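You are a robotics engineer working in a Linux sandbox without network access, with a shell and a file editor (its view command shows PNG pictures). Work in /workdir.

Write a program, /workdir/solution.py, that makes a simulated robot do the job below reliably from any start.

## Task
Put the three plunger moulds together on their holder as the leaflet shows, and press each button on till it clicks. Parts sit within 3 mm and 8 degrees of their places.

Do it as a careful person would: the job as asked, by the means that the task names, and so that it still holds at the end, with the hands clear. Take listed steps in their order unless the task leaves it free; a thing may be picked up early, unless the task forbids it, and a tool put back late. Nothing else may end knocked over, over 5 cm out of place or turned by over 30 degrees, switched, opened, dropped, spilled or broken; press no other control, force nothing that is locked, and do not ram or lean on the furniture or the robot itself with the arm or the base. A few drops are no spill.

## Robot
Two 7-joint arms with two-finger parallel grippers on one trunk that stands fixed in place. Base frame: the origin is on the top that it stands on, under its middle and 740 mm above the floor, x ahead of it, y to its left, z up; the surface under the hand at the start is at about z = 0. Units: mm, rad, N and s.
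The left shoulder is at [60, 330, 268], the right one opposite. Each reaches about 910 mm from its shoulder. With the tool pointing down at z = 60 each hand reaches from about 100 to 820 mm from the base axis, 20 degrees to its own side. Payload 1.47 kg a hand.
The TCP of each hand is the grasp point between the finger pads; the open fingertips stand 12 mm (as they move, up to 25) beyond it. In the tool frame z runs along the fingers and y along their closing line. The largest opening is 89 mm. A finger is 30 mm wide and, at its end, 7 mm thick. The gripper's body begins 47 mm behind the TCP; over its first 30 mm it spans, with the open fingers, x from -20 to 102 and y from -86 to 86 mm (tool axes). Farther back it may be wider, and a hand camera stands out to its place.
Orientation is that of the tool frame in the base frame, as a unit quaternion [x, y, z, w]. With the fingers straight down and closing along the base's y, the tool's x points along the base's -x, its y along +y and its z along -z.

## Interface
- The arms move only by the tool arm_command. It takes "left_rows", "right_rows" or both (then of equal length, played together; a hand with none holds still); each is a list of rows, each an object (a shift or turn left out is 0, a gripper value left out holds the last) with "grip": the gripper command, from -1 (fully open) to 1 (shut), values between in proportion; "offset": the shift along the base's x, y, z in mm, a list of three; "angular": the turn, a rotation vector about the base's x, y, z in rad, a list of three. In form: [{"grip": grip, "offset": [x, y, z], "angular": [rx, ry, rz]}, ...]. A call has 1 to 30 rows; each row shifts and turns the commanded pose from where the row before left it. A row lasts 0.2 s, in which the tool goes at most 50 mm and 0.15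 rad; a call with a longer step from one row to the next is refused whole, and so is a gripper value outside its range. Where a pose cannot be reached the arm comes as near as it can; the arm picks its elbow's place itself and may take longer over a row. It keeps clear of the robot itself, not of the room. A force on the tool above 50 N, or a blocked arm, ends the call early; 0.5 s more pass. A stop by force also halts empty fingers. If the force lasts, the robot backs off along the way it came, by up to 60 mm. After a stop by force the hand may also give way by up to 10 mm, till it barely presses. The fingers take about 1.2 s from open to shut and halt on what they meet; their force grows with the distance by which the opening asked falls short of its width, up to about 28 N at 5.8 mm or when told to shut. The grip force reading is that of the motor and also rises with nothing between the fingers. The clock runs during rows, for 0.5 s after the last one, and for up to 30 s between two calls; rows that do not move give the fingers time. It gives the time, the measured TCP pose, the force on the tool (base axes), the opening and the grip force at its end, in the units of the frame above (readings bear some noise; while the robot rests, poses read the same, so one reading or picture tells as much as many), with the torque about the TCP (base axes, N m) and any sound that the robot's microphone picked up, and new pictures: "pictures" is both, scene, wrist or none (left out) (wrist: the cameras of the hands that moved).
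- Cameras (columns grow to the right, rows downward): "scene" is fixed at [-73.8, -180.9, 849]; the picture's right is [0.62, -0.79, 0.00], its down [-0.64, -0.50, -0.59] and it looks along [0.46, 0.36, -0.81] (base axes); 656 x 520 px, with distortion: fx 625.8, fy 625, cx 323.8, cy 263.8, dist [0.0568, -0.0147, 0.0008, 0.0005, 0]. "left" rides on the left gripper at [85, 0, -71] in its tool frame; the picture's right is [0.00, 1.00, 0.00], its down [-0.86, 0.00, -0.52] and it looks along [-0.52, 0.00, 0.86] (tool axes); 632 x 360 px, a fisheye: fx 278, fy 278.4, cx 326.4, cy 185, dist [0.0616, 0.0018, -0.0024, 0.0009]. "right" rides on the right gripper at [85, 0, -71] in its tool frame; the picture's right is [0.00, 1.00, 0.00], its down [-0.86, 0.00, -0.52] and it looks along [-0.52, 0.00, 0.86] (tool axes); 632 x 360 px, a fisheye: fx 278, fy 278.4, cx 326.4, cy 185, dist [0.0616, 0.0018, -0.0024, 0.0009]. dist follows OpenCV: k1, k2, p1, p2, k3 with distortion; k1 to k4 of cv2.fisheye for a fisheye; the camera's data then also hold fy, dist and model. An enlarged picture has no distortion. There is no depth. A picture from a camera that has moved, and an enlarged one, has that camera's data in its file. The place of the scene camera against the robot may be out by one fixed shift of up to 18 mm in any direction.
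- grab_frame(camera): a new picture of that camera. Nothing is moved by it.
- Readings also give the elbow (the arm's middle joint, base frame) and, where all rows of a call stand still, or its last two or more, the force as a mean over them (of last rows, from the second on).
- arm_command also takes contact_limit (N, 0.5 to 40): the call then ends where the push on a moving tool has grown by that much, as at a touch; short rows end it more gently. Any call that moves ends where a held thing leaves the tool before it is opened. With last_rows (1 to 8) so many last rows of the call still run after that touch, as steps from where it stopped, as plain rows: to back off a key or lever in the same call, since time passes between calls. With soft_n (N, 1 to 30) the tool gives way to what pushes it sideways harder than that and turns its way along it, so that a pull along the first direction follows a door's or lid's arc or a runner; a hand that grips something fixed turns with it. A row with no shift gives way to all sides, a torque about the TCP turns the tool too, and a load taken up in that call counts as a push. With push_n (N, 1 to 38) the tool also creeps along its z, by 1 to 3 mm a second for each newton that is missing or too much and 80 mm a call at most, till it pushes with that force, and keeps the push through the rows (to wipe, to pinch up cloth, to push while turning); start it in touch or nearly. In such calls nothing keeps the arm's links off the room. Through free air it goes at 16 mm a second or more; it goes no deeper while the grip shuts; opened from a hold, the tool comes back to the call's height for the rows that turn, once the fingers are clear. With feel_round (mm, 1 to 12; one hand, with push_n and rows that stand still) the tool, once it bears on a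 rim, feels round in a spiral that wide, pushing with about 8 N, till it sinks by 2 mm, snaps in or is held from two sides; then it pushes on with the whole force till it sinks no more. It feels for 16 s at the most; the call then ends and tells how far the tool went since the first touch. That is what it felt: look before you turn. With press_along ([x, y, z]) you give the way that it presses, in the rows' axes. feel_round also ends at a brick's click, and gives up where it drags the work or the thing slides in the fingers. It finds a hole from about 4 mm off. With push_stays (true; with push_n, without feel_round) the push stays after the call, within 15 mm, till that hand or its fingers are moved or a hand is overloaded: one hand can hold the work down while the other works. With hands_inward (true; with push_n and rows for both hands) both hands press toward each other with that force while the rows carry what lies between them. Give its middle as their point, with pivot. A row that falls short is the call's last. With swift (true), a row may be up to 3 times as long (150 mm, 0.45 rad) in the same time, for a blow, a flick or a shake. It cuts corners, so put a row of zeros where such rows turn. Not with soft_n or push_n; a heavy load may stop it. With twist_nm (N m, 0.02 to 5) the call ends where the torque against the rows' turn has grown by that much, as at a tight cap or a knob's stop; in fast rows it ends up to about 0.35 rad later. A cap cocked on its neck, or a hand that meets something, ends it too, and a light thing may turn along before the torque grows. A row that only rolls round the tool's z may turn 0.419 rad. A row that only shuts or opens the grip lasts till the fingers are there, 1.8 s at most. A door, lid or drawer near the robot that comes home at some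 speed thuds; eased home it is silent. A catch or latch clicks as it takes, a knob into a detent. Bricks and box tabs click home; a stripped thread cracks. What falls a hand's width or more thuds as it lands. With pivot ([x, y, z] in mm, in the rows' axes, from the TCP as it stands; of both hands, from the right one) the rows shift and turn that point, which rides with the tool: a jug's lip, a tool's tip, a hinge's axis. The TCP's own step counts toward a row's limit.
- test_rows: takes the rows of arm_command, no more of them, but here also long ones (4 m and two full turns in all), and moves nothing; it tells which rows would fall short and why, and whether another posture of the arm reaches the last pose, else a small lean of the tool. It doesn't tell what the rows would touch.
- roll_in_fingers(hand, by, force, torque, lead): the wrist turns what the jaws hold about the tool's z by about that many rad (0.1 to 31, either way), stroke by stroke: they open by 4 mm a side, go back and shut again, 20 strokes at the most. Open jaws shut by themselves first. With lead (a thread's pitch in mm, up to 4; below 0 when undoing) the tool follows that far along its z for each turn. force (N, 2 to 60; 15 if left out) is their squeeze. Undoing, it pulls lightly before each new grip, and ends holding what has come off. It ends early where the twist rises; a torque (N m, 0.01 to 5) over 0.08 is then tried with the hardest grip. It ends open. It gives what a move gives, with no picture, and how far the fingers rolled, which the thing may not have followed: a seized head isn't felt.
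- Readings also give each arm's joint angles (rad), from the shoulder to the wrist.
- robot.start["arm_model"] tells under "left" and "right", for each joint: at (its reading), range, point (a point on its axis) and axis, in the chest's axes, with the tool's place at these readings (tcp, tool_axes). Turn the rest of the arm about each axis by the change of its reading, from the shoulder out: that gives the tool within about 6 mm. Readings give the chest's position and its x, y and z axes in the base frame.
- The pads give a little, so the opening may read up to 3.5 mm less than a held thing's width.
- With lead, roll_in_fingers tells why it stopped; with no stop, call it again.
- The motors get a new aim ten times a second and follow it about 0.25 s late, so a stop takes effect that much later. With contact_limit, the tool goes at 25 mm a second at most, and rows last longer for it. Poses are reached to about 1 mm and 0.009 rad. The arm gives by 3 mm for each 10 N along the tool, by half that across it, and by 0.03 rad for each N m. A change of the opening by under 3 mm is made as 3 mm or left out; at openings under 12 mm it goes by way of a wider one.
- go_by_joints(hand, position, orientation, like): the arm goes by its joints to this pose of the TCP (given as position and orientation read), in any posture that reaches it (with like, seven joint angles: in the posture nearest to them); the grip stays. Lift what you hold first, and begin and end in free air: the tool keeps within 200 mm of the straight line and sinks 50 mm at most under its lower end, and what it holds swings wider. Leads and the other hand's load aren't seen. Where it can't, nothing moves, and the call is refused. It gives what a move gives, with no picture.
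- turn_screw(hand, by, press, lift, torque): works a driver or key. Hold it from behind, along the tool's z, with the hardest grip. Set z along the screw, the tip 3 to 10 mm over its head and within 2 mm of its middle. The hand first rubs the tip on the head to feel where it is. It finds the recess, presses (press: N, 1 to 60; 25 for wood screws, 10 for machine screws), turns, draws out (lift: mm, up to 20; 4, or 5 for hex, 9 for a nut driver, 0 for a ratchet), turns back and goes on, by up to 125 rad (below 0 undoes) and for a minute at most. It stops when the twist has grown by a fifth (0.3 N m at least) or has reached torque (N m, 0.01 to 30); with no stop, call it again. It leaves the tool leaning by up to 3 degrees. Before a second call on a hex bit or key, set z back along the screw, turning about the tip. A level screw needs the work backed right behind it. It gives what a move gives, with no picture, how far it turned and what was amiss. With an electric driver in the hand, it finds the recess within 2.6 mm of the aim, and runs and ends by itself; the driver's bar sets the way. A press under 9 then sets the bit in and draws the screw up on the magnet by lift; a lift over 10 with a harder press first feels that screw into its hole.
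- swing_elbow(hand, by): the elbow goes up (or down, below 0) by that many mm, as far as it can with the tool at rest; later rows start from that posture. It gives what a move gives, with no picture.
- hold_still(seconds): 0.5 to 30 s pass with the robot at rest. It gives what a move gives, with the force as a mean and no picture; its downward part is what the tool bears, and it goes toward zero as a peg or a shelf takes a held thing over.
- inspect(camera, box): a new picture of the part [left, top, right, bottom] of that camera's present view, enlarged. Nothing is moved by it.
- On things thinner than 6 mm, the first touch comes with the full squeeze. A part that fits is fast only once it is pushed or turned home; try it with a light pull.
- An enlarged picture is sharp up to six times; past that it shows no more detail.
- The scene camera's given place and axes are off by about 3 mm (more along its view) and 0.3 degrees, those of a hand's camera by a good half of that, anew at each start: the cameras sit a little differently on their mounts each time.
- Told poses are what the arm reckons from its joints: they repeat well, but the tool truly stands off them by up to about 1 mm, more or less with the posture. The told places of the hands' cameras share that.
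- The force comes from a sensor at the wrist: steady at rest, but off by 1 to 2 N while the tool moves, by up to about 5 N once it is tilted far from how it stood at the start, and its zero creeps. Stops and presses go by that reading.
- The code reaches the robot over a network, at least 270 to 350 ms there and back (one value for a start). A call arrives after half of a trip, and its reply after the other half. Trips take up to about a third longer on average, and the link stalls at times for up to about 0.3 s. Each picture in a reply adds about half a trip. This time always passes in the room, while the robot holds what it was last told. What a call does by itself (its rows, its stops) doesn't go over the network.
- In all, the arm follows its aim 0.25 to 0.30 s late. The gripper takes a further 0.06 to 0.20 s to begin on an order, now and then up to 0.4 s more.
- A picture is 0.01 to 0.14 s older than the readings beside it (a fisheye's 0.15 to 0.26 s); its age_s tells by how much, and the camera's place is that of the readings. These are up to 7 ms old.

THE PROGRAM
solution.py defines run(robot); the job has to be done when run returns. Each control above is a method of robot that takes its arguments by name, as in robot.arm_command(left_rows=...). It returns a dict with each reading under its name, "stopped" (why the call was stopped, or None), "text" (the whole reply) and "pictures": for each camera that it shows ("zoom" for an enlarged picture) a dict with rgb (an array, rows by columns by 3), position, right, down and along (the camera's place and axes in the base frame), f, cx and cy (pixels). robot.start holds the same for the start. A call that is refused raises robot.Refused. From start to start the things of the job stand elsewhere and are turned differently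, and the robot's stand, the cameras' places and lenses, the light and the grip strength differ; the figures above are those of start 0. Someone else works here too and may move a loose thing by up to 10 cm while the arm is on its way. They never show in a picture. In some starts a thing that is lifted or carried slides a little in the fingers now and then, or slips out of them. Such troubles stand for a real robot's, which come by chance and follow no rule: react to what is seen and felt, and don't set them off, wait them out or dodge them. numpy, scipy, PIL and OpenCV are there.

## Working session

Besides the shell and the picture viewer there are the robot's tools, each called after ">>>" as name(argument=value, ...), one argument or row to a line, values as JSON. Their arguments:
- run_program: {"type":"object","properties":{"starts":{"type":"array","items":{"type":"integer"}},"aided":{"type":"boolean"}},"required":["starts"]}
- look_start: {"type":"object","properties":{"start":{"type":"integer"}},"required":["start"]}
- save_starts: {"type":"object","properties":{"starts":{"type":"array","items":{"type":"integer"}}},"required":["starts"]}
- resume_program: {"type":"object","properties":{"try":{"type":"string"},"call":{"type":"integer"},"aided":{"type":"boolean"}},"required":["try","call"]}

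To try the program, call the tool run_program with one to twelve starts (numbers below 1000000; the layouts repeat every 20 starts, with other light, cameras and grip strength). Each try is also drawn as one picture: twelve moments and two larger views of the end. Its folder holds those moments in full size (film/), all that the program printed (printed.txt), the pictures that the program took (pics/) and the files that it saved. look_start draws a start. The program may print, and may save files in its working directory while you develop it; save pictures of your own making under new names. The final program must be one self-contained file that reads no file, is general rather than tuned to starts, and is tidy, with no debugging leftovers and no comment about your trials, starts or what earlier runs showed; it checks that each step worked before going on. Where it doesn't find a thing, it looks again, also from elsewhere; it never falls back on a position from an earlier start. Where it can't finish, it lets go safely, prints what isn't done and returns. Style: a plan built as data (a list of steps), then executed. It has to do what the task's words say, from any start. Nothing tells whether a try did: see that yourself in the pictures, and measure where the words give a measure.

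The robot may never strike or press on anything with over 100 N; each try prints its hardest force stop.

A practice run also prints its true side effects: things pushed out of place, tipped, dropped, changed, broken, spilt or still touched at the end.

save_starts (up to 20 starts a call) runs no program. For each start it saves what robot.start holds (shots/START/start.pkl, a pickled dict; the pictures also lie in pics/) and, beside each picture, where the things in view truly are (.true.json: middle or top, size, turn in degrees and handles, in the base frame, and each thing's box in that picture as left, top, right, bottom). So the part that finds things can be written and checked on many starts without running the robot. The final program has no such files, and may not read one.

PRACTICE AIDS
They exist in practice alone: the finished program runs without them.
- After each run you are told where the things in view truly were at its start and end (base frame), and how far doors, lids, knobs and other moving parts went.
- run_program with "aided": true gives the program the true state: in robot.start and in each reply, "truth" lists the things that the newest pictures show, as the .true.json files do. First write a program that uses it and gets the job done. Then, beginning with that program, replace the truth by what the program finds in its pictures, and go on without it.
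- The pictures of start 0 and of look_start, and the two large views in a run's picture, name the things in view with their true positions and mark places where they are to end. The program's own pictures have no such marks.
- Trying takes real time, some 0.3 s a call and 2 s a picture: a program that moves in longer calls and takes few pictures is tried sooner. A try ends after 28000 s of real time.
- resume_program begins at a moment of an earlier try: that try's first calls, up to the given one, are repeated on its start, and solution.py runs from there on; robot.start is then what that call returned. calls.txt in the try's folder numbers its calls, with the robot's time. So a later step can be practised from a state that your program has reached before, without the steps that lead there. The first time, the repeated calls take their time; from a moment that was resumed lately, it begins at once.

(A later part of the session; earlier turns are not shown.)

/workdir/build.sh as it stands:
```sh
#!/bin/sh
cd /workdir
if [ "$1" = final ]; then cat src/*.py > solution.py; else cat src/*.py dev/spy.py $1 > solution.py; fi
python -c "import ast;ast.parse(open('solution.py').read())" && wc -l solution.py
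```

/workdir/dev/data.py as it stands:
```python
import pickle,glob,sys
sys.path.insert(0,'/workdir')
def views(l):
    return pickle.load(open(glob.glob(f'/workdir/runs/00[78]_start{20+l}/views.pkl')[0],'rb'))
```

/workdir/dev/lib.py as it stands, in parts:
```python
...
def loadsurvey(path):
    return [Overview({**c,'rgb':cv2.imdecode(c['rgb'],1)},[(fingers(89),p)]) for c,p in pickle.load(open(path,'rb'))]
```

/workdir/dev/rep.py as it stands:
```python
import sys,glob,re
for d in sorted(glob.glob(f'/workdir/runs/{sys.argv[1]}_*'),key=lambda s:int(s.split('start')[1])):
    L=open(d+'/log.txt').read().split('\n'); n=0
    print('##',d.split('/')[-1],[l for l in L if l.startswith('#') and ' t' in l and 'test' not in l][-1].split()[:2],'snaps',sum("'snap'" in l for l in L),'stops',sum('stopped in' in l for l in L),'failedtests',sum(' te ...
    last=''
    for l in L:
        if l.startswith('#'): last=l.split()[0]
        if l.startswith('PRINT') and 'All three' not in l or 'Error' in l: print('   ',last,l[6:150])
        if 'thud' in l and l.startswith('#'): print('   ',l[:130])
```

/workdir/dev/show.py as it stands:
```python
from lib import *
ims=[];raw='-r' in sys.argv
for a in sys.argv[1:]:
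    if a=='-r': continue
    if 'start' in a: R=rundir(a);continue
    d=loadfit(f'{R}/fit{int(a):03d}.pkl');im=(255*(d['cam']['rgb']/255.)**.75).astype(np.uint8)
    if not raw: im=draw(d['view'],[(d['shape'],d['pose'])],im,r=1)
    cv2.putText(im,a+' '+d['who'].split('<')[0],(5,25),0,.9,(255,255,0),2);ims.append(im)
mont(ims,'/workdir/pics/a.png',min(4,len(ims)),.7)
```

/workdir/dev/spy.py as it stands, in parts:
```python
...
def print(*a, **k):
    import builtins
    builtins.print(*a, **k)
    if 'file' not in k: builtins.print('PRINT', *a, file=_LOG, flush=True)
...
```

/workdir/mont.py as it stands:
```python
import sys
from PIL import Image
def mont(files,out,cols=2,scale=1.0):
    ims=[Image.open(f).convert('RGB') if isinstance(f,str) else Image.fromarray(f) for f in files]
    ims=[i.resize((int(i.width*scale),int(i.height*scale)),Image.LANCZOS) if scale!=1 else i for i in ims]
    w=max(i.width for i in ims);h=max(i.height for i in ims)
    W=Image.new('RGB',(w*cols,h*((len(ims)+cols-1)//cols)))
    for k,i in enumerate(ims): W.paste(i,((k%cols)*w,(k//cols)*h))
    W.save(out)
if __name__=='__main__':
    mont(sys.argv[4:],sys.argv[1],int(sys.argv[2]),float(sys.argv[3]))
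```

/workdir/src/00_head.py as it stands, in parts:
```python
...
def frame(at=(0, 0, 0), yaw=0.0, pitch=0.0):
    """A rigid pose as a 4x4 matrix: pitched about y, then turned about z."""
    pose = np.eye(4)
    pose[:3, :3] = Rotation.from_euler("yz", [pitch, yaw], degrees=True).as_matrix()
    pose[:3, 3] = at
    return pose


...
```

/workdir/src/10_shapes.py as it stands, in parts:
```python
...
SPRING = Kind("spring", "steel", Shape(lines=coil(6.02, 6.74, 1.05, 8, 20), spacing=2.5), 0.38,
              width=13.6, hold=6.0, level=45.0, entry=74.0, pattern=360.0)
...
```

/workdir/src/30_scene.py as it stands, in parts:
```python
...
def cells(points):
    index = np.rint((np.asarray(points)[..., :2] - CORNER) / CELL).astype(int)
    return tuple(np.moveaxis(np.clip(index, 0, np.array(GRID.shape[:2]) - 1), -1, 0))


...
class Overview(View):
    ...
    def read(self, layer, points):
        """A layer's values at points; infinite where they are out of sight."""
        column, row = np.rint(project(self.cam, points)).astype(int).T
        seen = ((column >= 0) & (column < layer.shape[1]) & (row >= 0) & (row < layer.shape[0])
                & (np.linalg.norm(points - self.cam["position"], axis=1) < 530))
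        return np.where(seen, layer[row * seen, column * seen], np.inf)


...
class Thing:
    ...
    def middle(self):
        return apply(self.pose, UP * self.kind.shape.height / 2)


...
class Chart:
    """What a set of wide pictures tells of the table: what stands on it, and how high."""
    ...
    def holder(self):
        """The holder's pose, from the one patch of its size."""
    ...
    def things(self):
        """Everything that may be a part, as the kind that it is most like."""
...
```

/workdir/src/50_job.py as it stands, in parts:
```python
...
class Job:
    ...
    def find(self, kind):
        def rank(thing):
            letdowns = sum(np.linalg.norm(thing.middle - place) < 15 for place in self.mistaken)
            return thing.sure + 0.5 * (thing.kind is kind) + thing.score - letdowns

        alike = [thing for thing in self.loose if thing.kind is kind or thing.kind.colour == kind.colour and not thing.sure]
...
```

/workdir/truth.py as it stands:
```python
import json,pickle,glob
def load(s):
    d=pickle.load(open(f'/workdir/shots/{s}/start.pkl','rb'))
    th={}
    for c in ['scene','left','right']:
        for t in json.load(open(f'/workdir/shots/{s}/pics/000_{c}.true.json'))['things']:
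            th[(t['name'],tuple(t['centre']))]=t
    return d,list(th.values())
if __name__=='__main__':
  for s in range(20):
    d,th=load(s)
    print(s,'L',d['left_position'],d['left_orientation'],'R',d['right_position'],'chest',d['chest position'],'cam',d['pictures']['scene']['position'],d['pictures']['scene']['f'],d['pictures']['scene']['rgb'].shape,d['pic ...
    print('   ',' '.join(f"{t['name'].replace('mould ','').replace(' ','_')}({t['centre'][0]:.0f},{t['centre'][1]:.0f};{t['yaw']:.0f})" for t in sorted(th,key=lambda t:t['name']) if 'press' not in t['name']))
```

>>> run_program(
  starts=[40,41,43,47,48,49],
  aided=true,
)

```text
start 40: the program crashed; ended at 43 s after 22 calls; force stops 0; side effects: none; picture: runs/011_start40/film.png
truly, at the start (base frame, mm): round stamp middle [340.0, 365.0, 32.0], turned -35.0 degrees; round mould cup middle [431.0, 3.0, 15.0], turned 162.0 degrees; mould spring middle [70.0, 226.0, 10.0], turned -170.0 degrees; square stamp middle [460.0, 303.0, 32.0], turned -176.0 degrees; square mould cup middle [234.0, 36.0, 15.0], turned -37.0 degrees; mould spring middle [287.0, 143.0, 10.0], turned -127.0 degrees; hexagon stamp middle [159.0, 63.0, 32.0], turned 14.0 degrees; hexagon mould cup middle [413.0, 204.0, 15.0], turned 88.0 degrees; mould spring middle [69.0, 86.0, 10.0], turned 9.0 degrees; mould button middle [435.0, 103.0, 8.0], turned -148.0 degrees; mould button middle [263.0, 193.0, 8.0], turned -82.0 degrees; mould button middle [316.0, -27.0, 8.0], turned -133.0 degrees; leaflet middle [622.0, 140.0, 133.0], turned -90.0 degrees; press barrel middle [433.0, -240.0, 44.0], turned -90.0 degrees; press die middle [343.0, -190.0, 4.0], turned -90.0 degrees; press die middle [258.0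, -190.0, 4.0], turned -90.0 degrees
truly, at the end (base frame, mm): round stamp middle [340.0, 365.0, 32.0], turned -35.0 degrees; round mould cup middle [431.0, 3.0, 15.0], turned 162.0 degrees; mould spring middle [70.0, 226.0, 10.0], turned -170.0 degrees; square stamp middle [460.0, 303.0, 32.0], turned -176.0 degrees; square mould cup middle [234.0, 36.0, 15.0], turned -37.0 degrees; mould spring middle [287.0, 143.0, 10.0], turned -127.0 degrees; hexagon stamp middle [159.0, 63.0, 32.0], turned 14.0 degrees; hexagon mould cup middle [413.0, 204.0, 15.0], turned 88.0 degrees; mould spring middle [69.0, 86.0, 10.0], turned 9.0 degrees; mould button middle [435.0, 103.0, 8.0], turned -148.0 degrees; mould button middle [263.0, 193.0, 8.0], turned -82.0 degrees; mould button middle [316.0, -27.0, 8.0], turned -133.0 degrees; press piston middle [338.0, -505.0, 35.0], turned -90.0 degrees; press barrel middle [433.0, -240.0, 44.0], turned -90.0 degrees; press die middle [343.0, -265.0, 4.0], turned -90.0 degrees; press ring middle [253.0, -265.0, 11.0], turned -60.0 degrees
Traceback (most recent call last):
  File "solution.py", line 1082, in run
    try: _run0(_Spy(robot))
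         ~~~~~^^^^^^^^^^^^^
  File "solution.py", line 1012, in run
    while plan and carry_out(job, plan[0]):
                   ~~~~~~~~~^^^^^^^^^^^^^^
  File "solution.py", line 1003, in carry_out
    step.action(job, *step.arguments)
    ~~~~~~~~~~~^^^^^^^^^^^^^^^^^^^^^^
  File "solution.py", line 1070, in _survey
    _survey0(s, *a, **k); LOG('SURVEY', _desc(s.holder), ' '.join('%s(%d,%d;%d)%.2f' % (t.kind.name, *t.middle[:2], tilt(t.pose), t.score) for t in s.loose))
    ~~~~~~~~^^^^^^^^^^^^
  File "solution.py", line 752, in survey
    self.loose = [thing for thing in chart.things() if thing.score > 0.3 or thing.kind is SPRING]
                                     ~~~~~~~~~~~~^^
  File "solution.py", line 425, in things
    found += [Thing(SPRING, frame([*place, 0]), alone * (busy[cells(place)] - 0.6))] * (alone > 0.6)
             ~~~~~~~~~~~~~~~~~~~~~~~~~~~~~~~~~~~~~~~~~~~~~~~~~~~~~~~~~~~~~~~~~~~~~~~~^~~~~~~~~~~~~~~
TypeError: can't multiply sequence by non-int of type 'numpy.bool'

start 41: the program crashed; ended at 42 s after 22 calls; force stops 0; side effects: none; picture: runs/011_start41/film.png
truly, at the start (base frame, mm): round stamp middle [411.0, 297.0, 32.0], turned 0.0 degrees; round mould cup middle [75.0, 56.0, 15.0], turned 10.0 degrees; mould spring middle [436.0, 16.0, 10.0], turned -1.0 degrees; square stamp middle [96.0, 228.0, 32.0], turned 161.0 degrees; square mould cup middle [158.0, 133.0, 15.0], turned -52.0 degrees; mould spring middle [446.0, -122.0, 10.0], turned -154.0 degrees; hexagon stamp middle [435.0, 226.0, 32.0], turned -96.0 degrees; hexagon mould cup middle [496.0, -55.0, 15.0], turned -25.0 degrees; mould spring middle [205.0, 74.0, 10.0], turned -149.0 degrees; mould button middle [419.0, 393.0, 8.0], turned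 -31.0 degrees; mould button middle [404.0, 112.0, 8.0], turned -91.0 degrees; mould button middle [241.0, 124.0, 8.0], turned 70.0 degrees; leaflet middle [603.0, 211.0, 133.0], turned -91.0 degrees; press barrel middle [433.0, -240.0, 44.0], turned -90.0 degrees; press die middle [343.0, -190.0, 4.0], turned -90.0 degrees; press die middle [258.0, -190.0, 4.0], turned -90.0 degrees
truly, at the end (base frame, mm): round stamp middle [411.0, 297.0, 32.0], turned 0.0 degrees; round mould cup middle [75.0, 56.0, 15.0], turned 10.0 degrees; mould spring middle [436.0, 16.0, 10.0], turned -1.0 degrees; square stamp middle [96.0, 228.0, 32.0], turned 161.0 degrees; square mould cup middle [158.0, 133.0, 15.0], turned -52.0 degrees; mould spring middle [446.0, -122.0, 10.0], turned -154.0 degrees; hexagon stamp middle [435.0, 226.0, 32.0], turned -96.0 degrees; hexagon mould cup middle [496.0, -55.0, 15.0], turned -25.0 degrees; mould spring middle [205.0, 74.0, 10.0], turned -149.0 degrees; mould button middle [419.0, 393.0, 8.0], turned -31.0 degrees; mould button middle [404.0, 112.0, 8.0], turned -91.0 degrees; mould button middle [241.0, 124.0, 8.0], turned 70.0 degrees; press piston middle [338.0, -505.0, 35.0], turned -90.0 degrees; press barrel middle [433.0, -240.0, 44.0], turned -90.0 degrees; press die middle [343.0, -265.0, 4.0], turned -90.0 degrees; press ring middle [253.0, -265.0, 11.0], turned -60.0 degrees
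Traceback (most recent call last):
  File "solution.py", line 1082, in run
    try: _run0(_Spy(robot))
         ~~~~~^^^^^^^^^^^^^
  File "solution.py", line 1012, in run
    while plan and carry_out(job, plan[0]):
                   ~~~~~~~~~^^^^^^^^^^^^^^
  File "solution.py", line 1003, in carry_out
    step.action(job, *step.arguments)
    ~~~~~~~~~~~^^^^^^^^^^^^^^^^^^^^^^
  File "solution.py", line 1070, in _survey
    _survey0(s, *a, **k); LOG('SURVEY', _desc(s.holder), ' '.join('%s(%d,%d;%d)%.2f' % (t.kind.name, *t.middle[:2], tilt(t.pose), t.score) for t in s.loose))
    ~~~~~~~~^^^^^^^^^^^^
  File "solution.py", line 752, in survey
    self.loose = [thing for thing in chart.things() if thing.score > 0.3 or thing.kind is SPRING]
                                     ~~~~~~~~~~~~^^
  File "solution.py", line 425, in things
    found += [Thing(SPRING, frame([*place, 0]), alone * (busy[cells(place)] - 0.6))] * (alone > 0.6)
             ~~~~~~~~~~~~~~~~~~~~~~~~~~~~~~~~~~~~~~~~~~~~~~~~~~~~~~~~~~~~~~~~~~~~~~~~^~~~~~~~~~~~~~~
TypeError: can't multiply sequence by non-int of type 'numpy.bool'

start 43: the program crashed; ended at 45 s after 23 calls; force stops 0; side effects: none; picture: runs/011_start43/film.png
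truly, at the start (base frame, mm): round stamp middle [443.0, -54.0, 32.0], turned -28.0 degrees; round mould cup middle [225.0, -18.0, 15.0], turned 93.0 degrees; mould spring middle [343.0, -123.0, 10.0], turned -143.0 degrees; square stamp middle [469.0, 125.0, 32.0], turned 81.0 degrees; square mould cup middle [133.0, 21.0, 15.0], turned -133.0 degrees; mould spring middle [280.0, -11.0, 10.0], turned -126.0 degrees; hexagon stamp middle [271.0, 169.0, 32.0], turned 99.0 degrees; hexagon mould cup middle [442.0, -204.0, 15.0], turned -171.0 degrees; mould spring middle [205.0, 97.0, 10.0], turned -178.0 degrees; mould button middle [238.0, -136.0, 8.0], turned 152.0 degrees; mould button middle [352.0, -181.0, 8.0], turned -121.0 degrees; mould button middle [410.0, 215.0, 8.0], turned -89.0 degrees; leaflet middle [621.0, 18.0, 133.0], turned -91.0 degrees; press barrel middle [433.0, -340.0, 44.0], turned -90.0 degrees; press die middle [343.0, -290.0, 4.0], turned -90.0 degrees; press die middle [258.0, -290.0, 4.0], turned -90.0 degrees
truly, at the end (base frame, mm): round stamp middle [443.0, -54.0, 32.0], turned -28.0 degrees; round mould cup middle [225.0, -18.0, 15.0], turned 93.0 degrees; mould spring middle [343.0, -123.0, 10.0], turned -143.0 degrees; square stamp middle [469.0, 125.0, 32.0], turned 81.0 degrees; square mould cup middle [133.0, 21.0, 15.0], turned -133.0 degrees; mould spring middle [280.0, -11.0, 10.0], turned -126.0 degrees; hexagon stamp middle [271.0, 169.0, 32.0], turned 99.0 degrees; hexagon mould cup middle [442.0, -204.0, 15.0], turned -171.0 degrees; mould spring middle [205.0, 97.0, 10.0], turned -178.0 degrees; mould button middle [238.0, -136.0, 8.0], turned 152.0 degrees; mould button middle [352.0, -181.0, 8.0], turned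 -121.0 degrees; mould button middle [410.0, 215.0, 8.0], turned -89.0 degrees; press barrel middle [433.0, -340.0, 44.0], turned -90.0 degrees; press die middle [343.0, -365.0, 4.0], turned -90.0 degrees; press ring middle [253.0, -365.0, 11.0], turned -60.0 degrees; press die middle [343.0, -290.0, 4.0], turned -90.0 degrees
Traceback (most recent call last):
  File "solution.py", line 1082, in run
    try: _run0(_Spy(robot))
         ~~~~~^^^^^^^^^^^^^
  File "solution.py", line 1012, in run
    while plan and carry_out(job, plan[0]):
                   ~~~~~~~~~^^^^^^^^^^^^^^
  File "solution.py", line 1003, in carry_out
    step.action(job, *step.arguments)
    ~~~~~~~~~~~^^^^^^^^^^^^^^^^^^^^^^
  File "solution.py", line 1070, in _survey
    _survey0(s, *a, **k); LOG('SURVEY', _desc(s.holder), ' '.join('%s(%d,%d;%d)%.2f' % (t.kind.name, *t.middle[:2], tilt(t.pose), t.score) for t in s.loose))
    ~~~~~~~~^^^^^^^^^^^^
  File "solution.py", line 752, in survey
    self.loose = [thing for thing in chart.things() if thing.score > 0.3 or thing.kind is SPRING]
                                     ~~~~~~~~~~~~^^
  File "solution.py", line 425, in things
    found += [Thing(SPRING, frame([*place, 0]), alone * (busy[cells(place)] - 0.6))] * (alone > 0.6)
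             ~~~~~~~~~~~~~~~~~~~~~~~~~~~~~~~~~~~~~~~~~~~~~~~~~~~~~~~~~~~~~~~~~~~~~~~~^~~~~~~~~~~~~~~
TypeError: can't multiply sequence by non-int of type 'numpy.bool'

start 47: the program crashed; ended at 45 s after 22 calls; force stops 0; side effects: none; picture: runs/011_start47/film.png
truly, at the start (base frame, mm): round stamp middle [328.0, 253.0, 32.0], turned -12.0 degrees; round mould cup middle [262.0, 138.0, 15.0], turned -135.0 degrees; mould spring middle [270.0, 194.0, 10.0], turned 164.0 degrees; square stamp middle [417.0, 94.0, 32.0], turned -7.0 degrees; square mould cup middle [244.0, -142.0, 15.0], turned -76.0 degrees; mould spring middle [199.0, 245.0, 10.0], turned -49.0 degrees; hexagon stamp middle [246.0, 18.0, 32.0], turned -100.0 degrees; hexagon mould cup middle [435.0, -9.0, 15.0], turned -150.0 degrees; mould spring middle [430.0, 324.0, 10.0], turned 33.0 degrees; mould button middle [397.0, -276.0, 8.0], turned -43.0 degrees; mould button middle [177.0, 151.0, 8.0], turned 26.0 degrees; mould button middle [93.0, -149.0, 8.0], turned 12.0 degrees; leaflet middle [618.0, -44.0, 133.0], turned -90.0 degrees; press die middle [343.0, -290.0, 4.0], turned -90.0 degrees; press barrel middle [433.0, -340.0, 44.0], turned -90.0 degrees; press die middle [258.0, -290.0, 4.0], turned -90.0 degrees
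truly, at the end (base frame, mm): round stamp middle [328.0, 253.0, 32.0], turned -12.0 degrees; round mould cup middle [262.0, 138.0, 15.0], turned -135.0 degrees; mould spring middle [270.0, 194.0, 10.0], turned 164.0 degrees; square stamp middle [417.0, 94.0, 32.0], turned -7.0 degrees; square mould cup middle [244.0, -142.0, 15.0], turned -76.0 degrees; mould spring middle [199.0, 245.0, 10.0], turned -49.0 degrees; hexagon stamp middle [246.0, 18.0, 32.0], turned -100.0 degrees; hexagon mould cup middle [435.0, -9.0, 15.0], turned -150.0 degrees; mould spring middle [430.0, 324.0, 10.0], turned 33.0 degrees; mould button middle [397.0, -276.0, 8.0], turned -43.0 degrees; mould button middle [177.0, 151.0, 8.0], turned 26.0 degrees; mould button middle [93.0, -149.0, 8.0], turned 12.0 degrees; press barrel middle [433.0, -340.0, 44.0], turned -90.0 degrees; press die middle [343.0, -365.0, 4.0], turned -90.0 degrees; press ring middle [253.0, -365.0, 11.0], turned -60.0 degrees; press die middle [343.0, -290.0, 4.0], turned -90.0 degrees
Traceback (most recent call last):
  File "solution.py", line 1082, in run
    try: _run0(_Spy(robot))
         ~~~~~^^^^^^^^^^^^^
  File "solution.py", line 1012, in run
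    while plan and carry_out(job, plan[0]):
                   ~~~~~~~~~^^^^^^^^^^^^^^
  File "solution.py", line 1003, in carry_out
    step.action(job, *step.arguments)
    ~~~~~~~~~~~^^^^^^^^^^^^^^^^^^^^^^
  File "solution.py", line 1070, in _survey
    _survey0(s, *a, **k); LOG('SURVEY', _desc(s.holder), ' '.join('%s(%d,%d;%d)%.2f' % (t.kind.name, *t.middle[:2], tilt(t.pose), t.score) for t in s.loose))
    ~~~~~~~~^^^^^^^^^^^^
  File "solution.py", line 752, in survey
    self.loose = [thing for thing in chart.things() if thing.score > 0.3 or thing.kind is SPRING]
                                     ~~~~~~~~~~~~^^
  File "solution.py", line 425, in things
    found += [Thing(SPRING, frame([*place, 0]), alone * (busy[cells(place)] - 0.6))] * (alone > 0.6)
             ~~~~~~~~~~~~~~~~~~~~~~~~~~~~~~~~~~~~~~~~~~~~~~~~~~~~~~~~~~~~~~~~~~~~~~~~^~~~~~~~~~~~~~~
TypeError: can't multiply sequence by non-int of type 'numpy.bool'

start 48: the program crashed; ended at 44 s after 22 calls; force stops 0; side effects: none; picture: runs/011_start48/film.png
truly, at the start (base frame, mm): round stamp middle [456.0, 304.0, 32.0], turned -97.0 degrees; round mould cup middle [281.0, 165.0, 15.0], turned -76.0 degrees; mould spring middle [339.0, 540.0, 10.0], turned 147.0 degrees; square stamp middle [145.0, 573.0, 32.0], turned 66.0 degrees; square mould cup middle [118.0, 196.0, 15.0], turned 108.0 degrees; mould spring middle [293.0, 488.0, 10.0], turned 160.0 degrees; hexagon stamp middle [457.0, 416.0, 32.0], turned -149.0 degrees; hexagon mould cup middle [200.0, 469.0, 15.0], turned -66.0 degrees; mould spring middle [201.0, 384.0, 10.0], turned 24.0 degrees; mould button middle [472.0, 194.0, 8.0], turned -110.0 degrees; mould button middle [228.0, 227.0, 8.0],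 turned -10.0 degrees; mould button middle [156.0, 105.0, 8.0], turned -139.0 degrees; press barrel middle [433.0, -40.0, 44.0], turned -90.0 degrees; leaflet middle [613.0, 370.0, 133.0], turned -89.0 degrees; press die middle [343.0, 10.0, 4.0], turned -90.0 degrees; press die middle [343.0, -65.0, 4.0], turned -90.0 degrees
truly, at the end (base frame, mm): round stamp middle [456.0, 304.0, 32.0], turned -97.0 degrees; round mould cup middle [281.0, 165.0, 15.0], turned -76.0 degrees; mould spring middle [339.0, 540.0, 10.0], turned 147.0 degrees; square stamp middle [145.0, 573.0, 32.0], turned 66.0 degrees; square mould cup middle [118.0, 196.0, 15.0], turned 108.0 degrees; mould spring middle [293.0, 488.0, 10.0], turned 160.0 degrees; hexagon stamp middle [457.0, 416.0, 32.0], turned -149.0 degrees; hexagon mould cup middle [200.0, 469.0, 15.0], turned -66.0 degrees; mould spring middle [201.0, 384.0, 10.0], turned 24.0 degrees; mould button middle [472.0, 194.0, 8.0], turned -110.0 degrees; mould button middle [228.0, 227.0, 8.0], turned -10.0 degrees; mould button middle [156.0, 105.0, 8.0], turned -139.0 degrees; press piston middle [338.0, -305.0, 35.0], turned -90.0 degrees; leaflet middle [613.0, 370.0, 133.0], turned -89.0 degrees; leaflet middle [622.0, -190.0, 133.0], turned -90.0 degrees; press die middle [343.0, -65.0, 4.0], turned -90.0 degrees
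Traceback (most recent call last):
  File "solution.py", line 1082, in run
    try: _run0(_Spy(robot))
         ~~~~~^^^^^^^^^^^^^
  File "solution.py", line 1012, in run
    while plan and carry_out(job, plan[0]):
                   ~~~~~~~~~^^^^^^^^^^^^^^
  File "solution.py", line 1003, in carry_out
    step.action(job, *step.arguments)
    ~~~~~~~~~~~^^^^^^^^^^^^^^^^^^^^^^
  File "solution.py", line 1070, in _survey
    _survey0(s, *a, **k); LOG('SURVEY', _desc(s.holder), ' '.join('%s(%d,%d;%d)%.2f' % (t.kind.name, *t.middle[:2], tilt(t.pose), t.score) for t in s.loose))
    ~~~~~~~~^^^^^^^^^^^^
  File "solution.py", line 752, in survey
    self.loose = [thing for thing in chart.things() if thing.score > 0.3 or thing.kind is SPRING]
                                     ~~~~~~~~~~~~^^
  File "solution.py", line 425, in things
    found += [Thing(SPRING, frame([*place, 0]), alone * (busy[cells(place)] - 0.6))] * (alone > 0.6)
             ~~~~~~~~~~~~~~~~~~~~~~~~~~~~~~~~~~~~~~~~~~~~~~~~~~~~~~~~~~~~~~~~~~~~~~~~^~~~~~~~~~~~~~~
TypeError: can't multiply sequence by non-int of type 'numpy.bool'

start 49: the program crashed; ended at 43 s after 22 calls; force stops 0; side effects: none; picture: runs/011_start49/film.png
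truly, at the start (base frame, mm): round stamp middle [249.0, 268.0, 32.0], turned -92.0 degrees; round mould cup middle [242.0, -81.0, 15.0], turned -141.0 degrees; mould spring middle [363.0, 110.0, 10.0], turned -14.0 degrees; square stamp middle [190.0, 36.0, 32.0], turned 141.0 degrees; square mould cup middle [324.0, -136.0, 15.0], turned 155.0 degrees; mould spring middle [159.0, 93.0, 10.0], turned 71.0 degrees; hexagon stamp middle [369.0, 208.0, 32.0], turned -49.0 degrees; hexagon mould cup middle [378.0, -67.0, 15.0], turned -90.0 degrees; mould spring middle [404.0, 150.0, 10.0], turned 90.0 degrees; mould button middle [385.0, -193.0, 8.0], turned 8.0 degrees; mould button middle [237.0, -157.0, 8.0], turned 132.0 degrees; mould button middle [368.0, 61.0, 8.0], turned 44.0 degrees; leaflet middle [572.0, 90.0, 133.0], turned -90.0 degrees; press barrel middle [383.0, -290.0, 44.0], turned -90.0 degrees
truly, at the end (base frame, mm): round stamp middle [249.0, 268.0, 32.0], turned -92.0 degrees; round mould cup middle [242.0, -81.0, 15.0], turned -141.0 degrees; mould spring middle [363.0, 110.0, 10.0], turned -14.0 degrees; square stamp middle [190.0, 36.0, 32.0], turned 141.0 degrees; square mould cup middle [324.0, -136.0, 15.0], turned 155.0 degrees; hexagon stamp middle [369.0, 208.0, 32.0], turned -49.0 degrees; hexagon mould cup middle [378.0, -67.0, 15.0], turned -90.0 degrees; mould spring middle [404.0, 150.0, 10.0], turned 90.0 degrees; mould button middle [385.0, -193.0, 8.0], turned 8.0 degrees; mould button middle [237.0, -157.0, 8.0], turned 132.0 degrees; mould button middle [368.0, 61.0, 8.0], turned 44.0 degrees; press barrel middle [383.0, -290.0, 44.0], turned -90.0 degrees; leaflet middle [572.0, -440.0, 133.0], turned -90.0 degrees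; press piston middle [288.0, -555.0, 35.0], turned -90.0 degrees; press die middle [293.0, -315.0, 4.0], turned -90.0 degrees; press ring middle [203.0, -315.0, 11.0], turned -60.0 degrees
Traceback (most recent call last):
  File "solution.py", line 1082, in run
    try: _run0(_Spy(robot))
         ~~~~~^^^^^^^^^^^^^
  File "solution.py", line 1012, in run
    while plan and carry_out(job, plan[0]):
                   ~~~~~~~~~^^^^^^^^^^^^^^
  File "solution.py", line 1003, in carry_out
    step.action(job, *step.arguments)
    ~~~~~~~~~~~^^^^^^^^^^^^^^^^^^^^^^
  File "solution.py", line 1070, in _survey
    _survey0(s, *a, **k); LOG('SURVEY', _desc(s.holder), ' '.join('%s(%d,%d;%d)%.2f' % (t.kind.name, *t.middle[:2], tilt(t.pose), t.score) for t in s.loose))
    ~~~~~~~~^^^^^^^^^^^^
  File "solution.py", line 752, in survey
    self.loose = [thing for thing in chart.things() if thing.score > 0.3 or thing.kind is SPRING]
                                     ~~~~~~~~~~~~^^
  File "solution.py", line 425, in things
    found += [Thing(SPRING, frame([*place, 0]), alone * (busy[cells(place)] - 0.6))] * (alone > 0.6)
             ~~~~~~~~~~~~~~~~~~~~~~~~~~~~~~~~~~~~~~~~~~~~~~~~~~~~~~~~~~~~~~~~~~~~~~~~^~~~~~~~~~~~~~~
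TypeError: can't multiply sequence by non-int of type 'numpy.bool'
```

```bash
cd /workdir && python - <<'E'
s=open('src/30_scene.py').read()
s=s.replace('''            found += [Thing(SPRING, frame([*place, 0]), alone * (busy[cells(place)] - 0.6))] * (alone > 0.6)
''','''            if alone > 0.6:
                found.append(Thing(SPRING, frame([*place, 0]), alone * (busy[cells(place)] - 0.6)))
''')
open('src/30_scene.py','w').write(s)
E
cat dev/t3.py; cd dev; cat > s6.py <<'E'
from lib import *
for p in sorted(glob.glob('/workdir/runs/01[01]*/survey1.pkl')):
    c=Chart(loadsurvey(p)); print(p.split('/')[-2],' '.join('(%d,%d)%.2f'%(*t.middle[:2],t.score) for t in c.things() if t.kind is SPRING))
E
time python s6.py
```

```text
from lib import *
import truth
CV=pickle.load(open('/workdir/pics/cal_views.pkl','rb'))
NAME={'round mould cup':'round cup','square mould cup':'square cup','hexagon mould cup':'hexagon cup','mould spring':'spring','mould button':'button'}
for l in map(int,sys.argv[1:]) if sys.argv[1:] else range(20):
    t0=time.time()
    ch=Chart([Overview(c) for c in CV[l]])
    h=ch.holder(); th=ch.things(); T=[t for t in truth.load(l)[1] if 'mould' in t['name'] or 'stamp' in t['name']]
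    ok=[];bad=[];miss=[t['name'] for t in T]
    for x in th:
        t=min(T,key=lambda t:np.linalg.norm(t['centre'][:2]-x.pose[:2,3])); d=np.linalg.norm(t['centre'][:2]-x.pose[:2,3])
        if d<10 and NAME.get(t['name'],t['name'])==x.kind.name:
            dy=wrap(bearing(x.pose[:3,0])-t['yaw'],x.kind.period) if x.kind.period else 0
            ok.append((x.kind.name[0]+x.kind.name.split()[-1][:2],x.score,d,abs(dy)))
            if t['name'] in miss: miss.remove(t['name'])
        else: bad.append('%s(%d,%d)%.2f%s'%(x.kind.name,*x.pose[:2,3],x.score,'!!!' if d<10 else ''))
    print(l,'%.0fs'%(time.time()-t0),desc(h)[:4],'d %.1f yaw %.0f'%(max(o[2] for o in ok),max(o[3] for o in ok)),' '.join('%s%.2f'%(k,min([o[1] for o in ok if o[0][1:] in k.split()] or [0])) for k in ('bu','cu','st','sp')),'MISS' if miss else '',miss or '',len(bad),' '.join(sorted(bad,key=lambda b:-float(b.split(')')[1][:4]))[:4]),flush=True)
010_start42 (182,114)0.87 (342,260)0.77 (718,-252)0.60 (336,218)0.64 (446,-356)0.45 (426,-320)0.41 (718,-224)0.37
010_start44 (144,-24)0.76 (424,74)0.75 (146,104)0.74 (386,-360)0.40 (390,-320)0.19
010_start45 (320,292)0.78 (474,148)0.75 (448,-354)0.43 (426,-64)0.60 (424,-322)0.42 (718,-250)0.40 (718,-228)0.25
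010_start46 (422,58)0.81 (366,-74)0.74 (240,-58)0.67 (424,-272)0.32
011_start40 (72,222)0.90 (74,86)0.85 (288,142)0.63 (452,-244)0.24 (444,-226)0.23 (416,-240)0.21 (422,-256)0.22
011_start41 (436,16)0.90 (204,74)0.87 (446,-122)0.81 (76,-76)0.28
011_start43 (204,98)0.88 (344,-122)0.79 (280,-10)0.72 (256,-414)0.51 (450,-354)0.43 (426,-322)0.35 (80,-72)0.22
011_start47 (196,244)0.96 (270,194)0.94 (430,324)0.83 (448,-356)0.40 (426,-320)0.38
011_start48 (338,538)0.96 (292,488)0.86 (242,-420)0.78 (200,382)0.80 (426,-332)0.48 (428,-22)0.29 (436,-60)0.25 (454,-38)0.28 (74,-86)0.22
011_start49 (364,112)0.90 (158,94)0.76 (404,148)0.70 (384,-410)0.45 (380,-268)0.28 (396,-290)0.26
real	0m59.540s
user	1m54.250s
sys	0m0.248s
```

```bash
cd /workdir && python - <<'E'
s=open('src/50_job.py').read()
s=s.replace('''            return thing.sure + 0.5 * (thing.kind is kind) + thing.score - letdowns
''','''            astray = max(0, np.linalg.norm(thing.middle - self.holder[:3, 3]) - 330) / 200
            return thing.sure + 0.5 * (thing.kind is kind) + thing.score - letdowns - astray
''')
open('src/50_job.py','w').write(s)
E
./build.sh
```

```text
1085 solution.py
```

>>> run_program(
  starts=[40],
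  aided=true,
)

```text
start 40: the program ran to its end; ended at 438 s after 259 calls; force stops 0; side effects: none; picture: runs/012_start40/film.png
truly, at the start (base frame, mm): round stamp middle [340.0, 365.0, 32.0], turned -35.0 degrees; round mould cup middle [431.0, 3.0, 15.0], turned 162.0 degrees; mould spring middle [70.0, 226.0, 10.0], turned -170.0 degrees; square stamp middle [460.0, 303.0, 32.0], turned -176.0 degrees; square mould cup middle [234.0, 36.0, 15.0], turned -37.0 degrees; mould spring middle [287.0, 143.0, 10.0], turned -127.0 degrees; hexagon stamp middle [159.0, 63.0, 32.0], turned 14.0 degrees; hexagon mould cup middle [413.0, 204.0, 15.0], turned 88.0 degrees; mould spring middle [69.0, 86.0, 10.0], turned 9.0 degrees; mould button middle [435.0, 103.0, 8.0], turned -148.0 degrees; mould button middle [263.0, 193.0, 8.0], turned -82.0 degrees; mould button middle [316.0, -27.0, 8.0], turned -133.0 degrees; leaflet middle [622.0, 140.0, 133.0], turned -90.0 degrees; press barrel middle [433.0, -240.0, 44.0], turned -90.0 degrees; press die middle [343.0, -190.0, 4.0], turned -90.0 degrees; press die middle [258.0, -190.0, 4.0], turned -90.0 degrees
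truly, at the end (base frame, mm): round stamp middle [343.0, 215.0, 42.0], turned -28.0 degrees; round mould cup middle [344.0, 215.0, 30.0], turned 169.0 degrees; mould spring middle [344.0, 216.0, 55.0], turned 20.0 degrees; square stamp middle [344.0, 139.0, 42.0], turned -180.0 degrees; square mould cup middle [344.0, 139.0, 30.0], turned -90.0 degrees; mould spring middle [287.0, 143.0, 10.0], turned -127.0 degrees; hexagon stamp middle [344.0, 64.0, 42.0], turned 30.0 degrees; hexagon mould cup middle [344.0, 63.0, 30.0], turned 30.0 degrees; mould spring middle [345.0, 140.0, 55.0], turned 79.0 degrees; mould button middle [435.0, 103.0, 8.0], turned -148.0 degrees; mould button middle [263.0, 193.0, 8.0], turned -82.0 degrees; mould button middle [316.0, -27.0, 8.0], turned -133.0 degrees; press piston middle [338.0, -505.0, 35.0], turned -90.0 degrees; press barrel middle [433.0, -240.0, 44.0], turned -90.0 degrees; press die middle [343.0, -265.0, 4.0], turned -90.0 degrees; press ring middle [253.0, -265.0, 11.0], turned -60.0 degrees
To put a spring on the hexagon mould: the spring has moved.
To put a spring on the hexagon mould: the spring has moved.
To put a spring on the hexagon mould: the spring has moved.
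Not done: put a spring on the hexagon mould; put a button on the round mould; press the round mould's button till it clicks; put a button on the square mould; press the square mould's button till it clicks; put a button on the hexagon mould; press the hexagon mould's button till it clicks.
```

```bash
cd /workdir; python dev/rep.py 012; grep -v "survey\|engage\|recognise" runs/012_start40/log.txt | cut -c1-150 | sed -n 1,26p;  grep  "seated\|sight_goal" runs/012_start40/log.txt | cut -c1-140 | awk '!s[$1]++'
```

```text
## 012_start40 ['#259', 't438'] snaps 0 stops 0 failedtests 2 surveys 3
    #186 To put a spring on the hexagon mould: the spring has moved.
    #220 To put a spring on the hexagon mould: the spring has moved.
    #256 To put a spring on the hexagon mould: the spring has moved.
    #259 Not done: put a spring on the hexagon mould; put a button on the round mould; press the round mould's button till it clicks; put a button on the
SURVEY [343.4 140.3  -0.1  89.9   0. ] square cup(233,36;0)0.57 hexagon cup(259,-190;0)0.32 hexagon cup(413,204;0)0.60 round cup(433,3;0)0.47 square s
== round stamp [340.1 364.5  31.5]
#23 test ok
   grasp left (yaw -255 pitch 0) (yaw -247 pitch -0)
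#24 t55 call<rise<travel l [292.3 479.4 230.1] F [-0.2 -0.1  0.1] w 88.8 0.0   
#25 t58 call<travel<fetch l [341.3 363.8 124.7] F [ 0.  -0.1  0. ] w 24.4 0.0   
== round stamp [339.7 364.3  31.3]
#27 test ok
   grasp left (yaw -255 pitch 0) (yaw -247 pitch -0)
#28 t61 call<rise<travel l [341.2 364.  124.8] F [ 0.  -0.1  0. ] w 24.4 0.0   
#29 t63 call<travel<fetch l [341.2 364.  124.8] F [ 0.  -0.2  0.1] w 24.4 0.0   
#30 t64 call<pick<fetch l [340.3 363.4 100.6] F [-0.2  0.   0.1] w 24.4 0.0   
#31 t67 call<pick<fetch l [341.2 363.4  56. ] F [-0.1 -0.1  0. ] w 24.4 0.1   
   fit002 pick round stamp [339.9 364.5  -0.7   0.    0. ] moved [ 0.2  0.2 -0.   0. ] s0.69 err [-0.1 -0.5 -0.7] yaw 5.0 round stamp
#33 t69 call<set_jaws<pick l [341.3 363.4  56.2] F [-0.3  0.   0. ] w 7.9 28.3   
#34 t72 call<carry<place l [344.4 215.2  79.8] F [ 0.   0.1 -0.1] w 7.9 27.9   
   fit003 sight_held round stamp [343.5 216.1  23.6   7.7   0.5] moved [ 0.  -0.3  0.7  0. ] s0.63 err [ 0.7 -1.1 -0.4] yaw 5.7 round stamp
   fit004 sight_goal holder [343.4 139.1  -0.4  90.2   0. ] moved [ 0.  -1.2 -0.4  0.3] s0.59 
#37 t74 call<place<mount l [344.8 213.5  78.9] F [0. 0. 0.] w 7.9 28.0   
#38 t76 call<place<mount l [344.1 214.2  68. ] F [-1.9  2.1  2.5] w 7.9 27.4   
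#39 t78 call<set_jaws<release l [343.9 214.3  67.7] F [0.  0.  0.1] w 19.6 0.0   
#40 t79 call<rise<release l [344.9 213.8 126.1] F [ 0.1 -0.1  0.1] w 19.6 0.1   
   fit005 seated round stamp [343.4 214.8  10.5  89.9   0.5] moved [-0.1 -1.4  0.6 -0. ] s0.71 err [ 0.6 -1.4  0.5] yaw -2.1 round stamp
== square stamp [459.7 303.   32.3]
#42 test ok
   grasp left (yaw -252 pitch 0) (yaw -255 pitch -0)
   fit004 sight_goal holder [343.4 139.1  -0.4  90.2   0. ] moved [ 0.  -1.2 -0.4  0.3] s0.59 
   fit005 seated round stamp [343.4 214.8  10.5  89.9   0.5] moved [-0.1 -1.4  0.6 -0. ] s0.71 err [ 0.6 -1.4  0.5] yaw -2.1 round stamp
   fit009 sight_goal holder [342.8 139.3  -0.4  90.3   0. ] moved [-0.6 -1.  -0.4  0.4] s0.60 
   fit010 seated square stamp [343.  139.    9.9  89.7   0.5] moved [-0.4 -1.3  0.  -0.2] s0.67 err [ 0.2 -1.3 -0.1] yaw 0.7 square stamp
   fit014 sight_goal holder [342.6 139.5  -0.4  90.3   0. ] moved [-0.8 -0.8 -0.3  0.4] s0.58 
   fit015 seated hexagon stamp [343.1  63.3  10.2  90.1   0.5] moved [-0.2 -1.   0.3  0.2] s0.72 err [ 0.4 -0.9  0.2] yaw 0.1 hexagon stamp
   fit019 sight_goal round stamp [343.5 214.7  10.   89.9   0. ] moved [ 0.  -0.2  0.1  0. ] s0.66 err [ 0.5 -1.3 -0. ] yaw -2.1 round stamp
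   fit020 seated round cup [343.9 214.5  14.3  89.9   0. ] moved [ 0.4 -1.8 -0.6 -0. ] s1.07 err [-0.1 -0.5 -0.7] yaw 10.9 round mould cup
   fit024 sight_goal square stamp [343.2 139.   10.7  89.8   0. ] moved [0.2 0.1 0.8 0.1] s0.62 err [ 0.2 -1.   0.7] yaw 0.8 square stamp
   fit025 seated square cup [343.6 138.7  14.6  89.8   0.2] moved [ 0.2 -1.6 -0.3 -0.1] s0.86 err [-0.3 -0.4 -0.4] yaw -0.2 square mould cup
   fit029 sight_goal hexagon stamp [343.2  63.3  10.5  89.9   0. ] moved [ 0.1  0.   0.6 -0.1] s0.56 err [ 0.2 -0.7  0.5] yaw -0.1 hexagon s
   fit030 seated hexagon cup [343.7  62.9  14.4  90.    0.2] moved [ 0.4 -1.3 -0.5  0.1] s0.91 err [-0.3 -0.1 -0.6] yaw 0.0 hexagon mould cu
   fit034 sight_goal round cup [343.9 214.4  14.5  89.9   0. ] moved [-0.1 -0.1 -0.4  0. ] s0.86 err [-0.1 -0.6 -0.5] yaw 10.9 round mould c
   fit035 seated spring [343.  216.4  46.1  74.7   1.8] moved [ -0.6   0.2   1.2 -15.2] s0.63 err [-0.7  0.3  1. ] yaw -5.3 mould spring
   fit039 sight_goal square cup [343.3 138.8  14.8  89.3   0. ] moved [-0.3  0.1 -0.1 -0.5] s0.79 err [-0.7 -0.2 -0.2] yaw -0.7 square mould
   fit040 seated spring [344.3 140.3  44.6  82.2   1.1] moved [ 0.9  0.  -0.3 -7.7] s0.64 err [-0.6  0.1 -0.4] yaw 3.2 mould spring
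```

```bash
cd /workdir && grep -B22 -m1 "PRINT" runs/012_start40/log.txt | cut -c1-150 | awk '/recognise/{c++; if(c%3)next}1'; grep -B1 PRINT runs/012_start40/log.txt | grep fit | cut -c1-150; grep "grasp\|test" runs/012_start40/log.txt | grep -v "test ok" | cut -c1-250 | sed -n 12,24p; cd dev; python show.py 012_start40 41 42 43 44
```

```text
#179 t288 call<rise<travel l [343.5 146.6 127.3] F [ 0.2 -0.1 -0.3] w 25.9 0.1   
#180 t291 call<travel<fetch l [288.5 141.6 124.8] F [ 0.2 -0.2  0. ] w 30.0 0.1   
   fit041 recognise spring [286.7 142.    0.1  61.3   0. ] moved [-1.3  0.   0.1  1.3] s0.55 err [-0.3 -1.   0.1] yaw 8.3 mould spring
   fit041 recognise spring [286.5 142.1   0.2 150.4   0. ] moved [-1.5  0.1  0.2  0.4] s0.55 err [-0.5 -0.9  0.1] yaw 7.4 mould spring
   fit041 recognise spring [ 287.3  142.     0.1 -118.9    0. ] moved [-0.7  0.   0.1  1.1] s0.55 err [ 0.3 -1.   0.1] yaw 8.1 mould spring
   fit041 recognise spring [287.  142.    0.1 -29.    0. ] moved [-1.   0.   0.1  1. ] s0.56 err [-0.  -1.   0.1] yaw 8.0 mould spring
== spring [287.  142.   10.1]
#182 test ok
   grasp left (yaw -179 pitch 0) (yaw -178 pitch -0)
#183 t294 call<rise<travel l [288.6 141.7 124.8] F [ 0.1 -0.2  0.1] w 30.0 0.1   
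#184 t296 call<travel<fetch l [286.8 142.  124.8] F [ 0.3 -0.1  0. ] w 30.0 0.1   
#185 t298 call<pick<fetch l [287.5 142.3  56.5] F [0.  0.1 0. ] w 30.0 0.1   
#186 t300 call<pick<fetch l [287.4 142.   31. ] F [ 0.  -0.3  0. ] w 30.0 0.0   
   fit042 pick spring [284.4 142.5  -0.4  -9.2   0. ] moved [-2.5  0.4 -0.5 19.7] s0.36 err [-2.6 -0.5 -0.4] yaw -2.2 mould spring
PRINT To put a spring on the hexagon mould: the spring has moved.
   fit042 pick spring [284.4 142.5  -0.4  -9.2   0. ] moved [-2.5  0.4 -0.5 19.7] s0.36 err [-2.6 -0.5 -0.4] yaw -2.2 mould spring
   fit044 pick spring [288.  143.6   0.  -32.9   0. ] moved [ 0.6  1.4 -0.1 18.1] s0.06 err [ 1.   0.6 -0. ] yaw 4.1 mould spring
   fit046 pick spring [287.6 143.7   0.3 -86.    0. ] moved [  0.5   1.7   0.1 -23.7] s0.07 err [0.6 0.7 0.2] yaw 11.0 mould spring
   grasp left (yaw -182 pitch 0) (yaw -240 pitch -0)
   grasp left (yaw -375 pitch 45) (yaw -247 pitch 45)
   grasp left (yaw -422 pitch 45) (yaw -247 pitch 45)
#157 test left hand would fall short: row 5 (row 5: the arm would meet the robot's body; short by 23.0 mm and 0.0 rad; another posture of the arm reaches the last pose)
#158 test left hand would fall short: row 5 (row 5: the arm would meet the robot's body; short by 34.0 mm and 0.0 rad; another posture of the arm reaches the last pose)
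   grasp left (yaw -330 pitch 45) (yaw -259 pitch 45)
   grasp left (yaw -327 pitch 45) (yaw -259 pitch 45)
   grasp left (yaw -180 pitch 0) (yaw -178 pitch -0)
   grasp left (yaw -179 pitch 0) (yaw -178 pitch -0)
   grasp left (yaw -180 pitch 0) (yaw -178 pitch -0)
   grasp left (yaw -186 pitch 0) (yaw -178 pitch -0)
   grasp left (yaw -180 pitch 0) (yaw -178 pitch -0)
   grasp left (yaw -182 pitch 0) (yaw -178 pitch -0)
```

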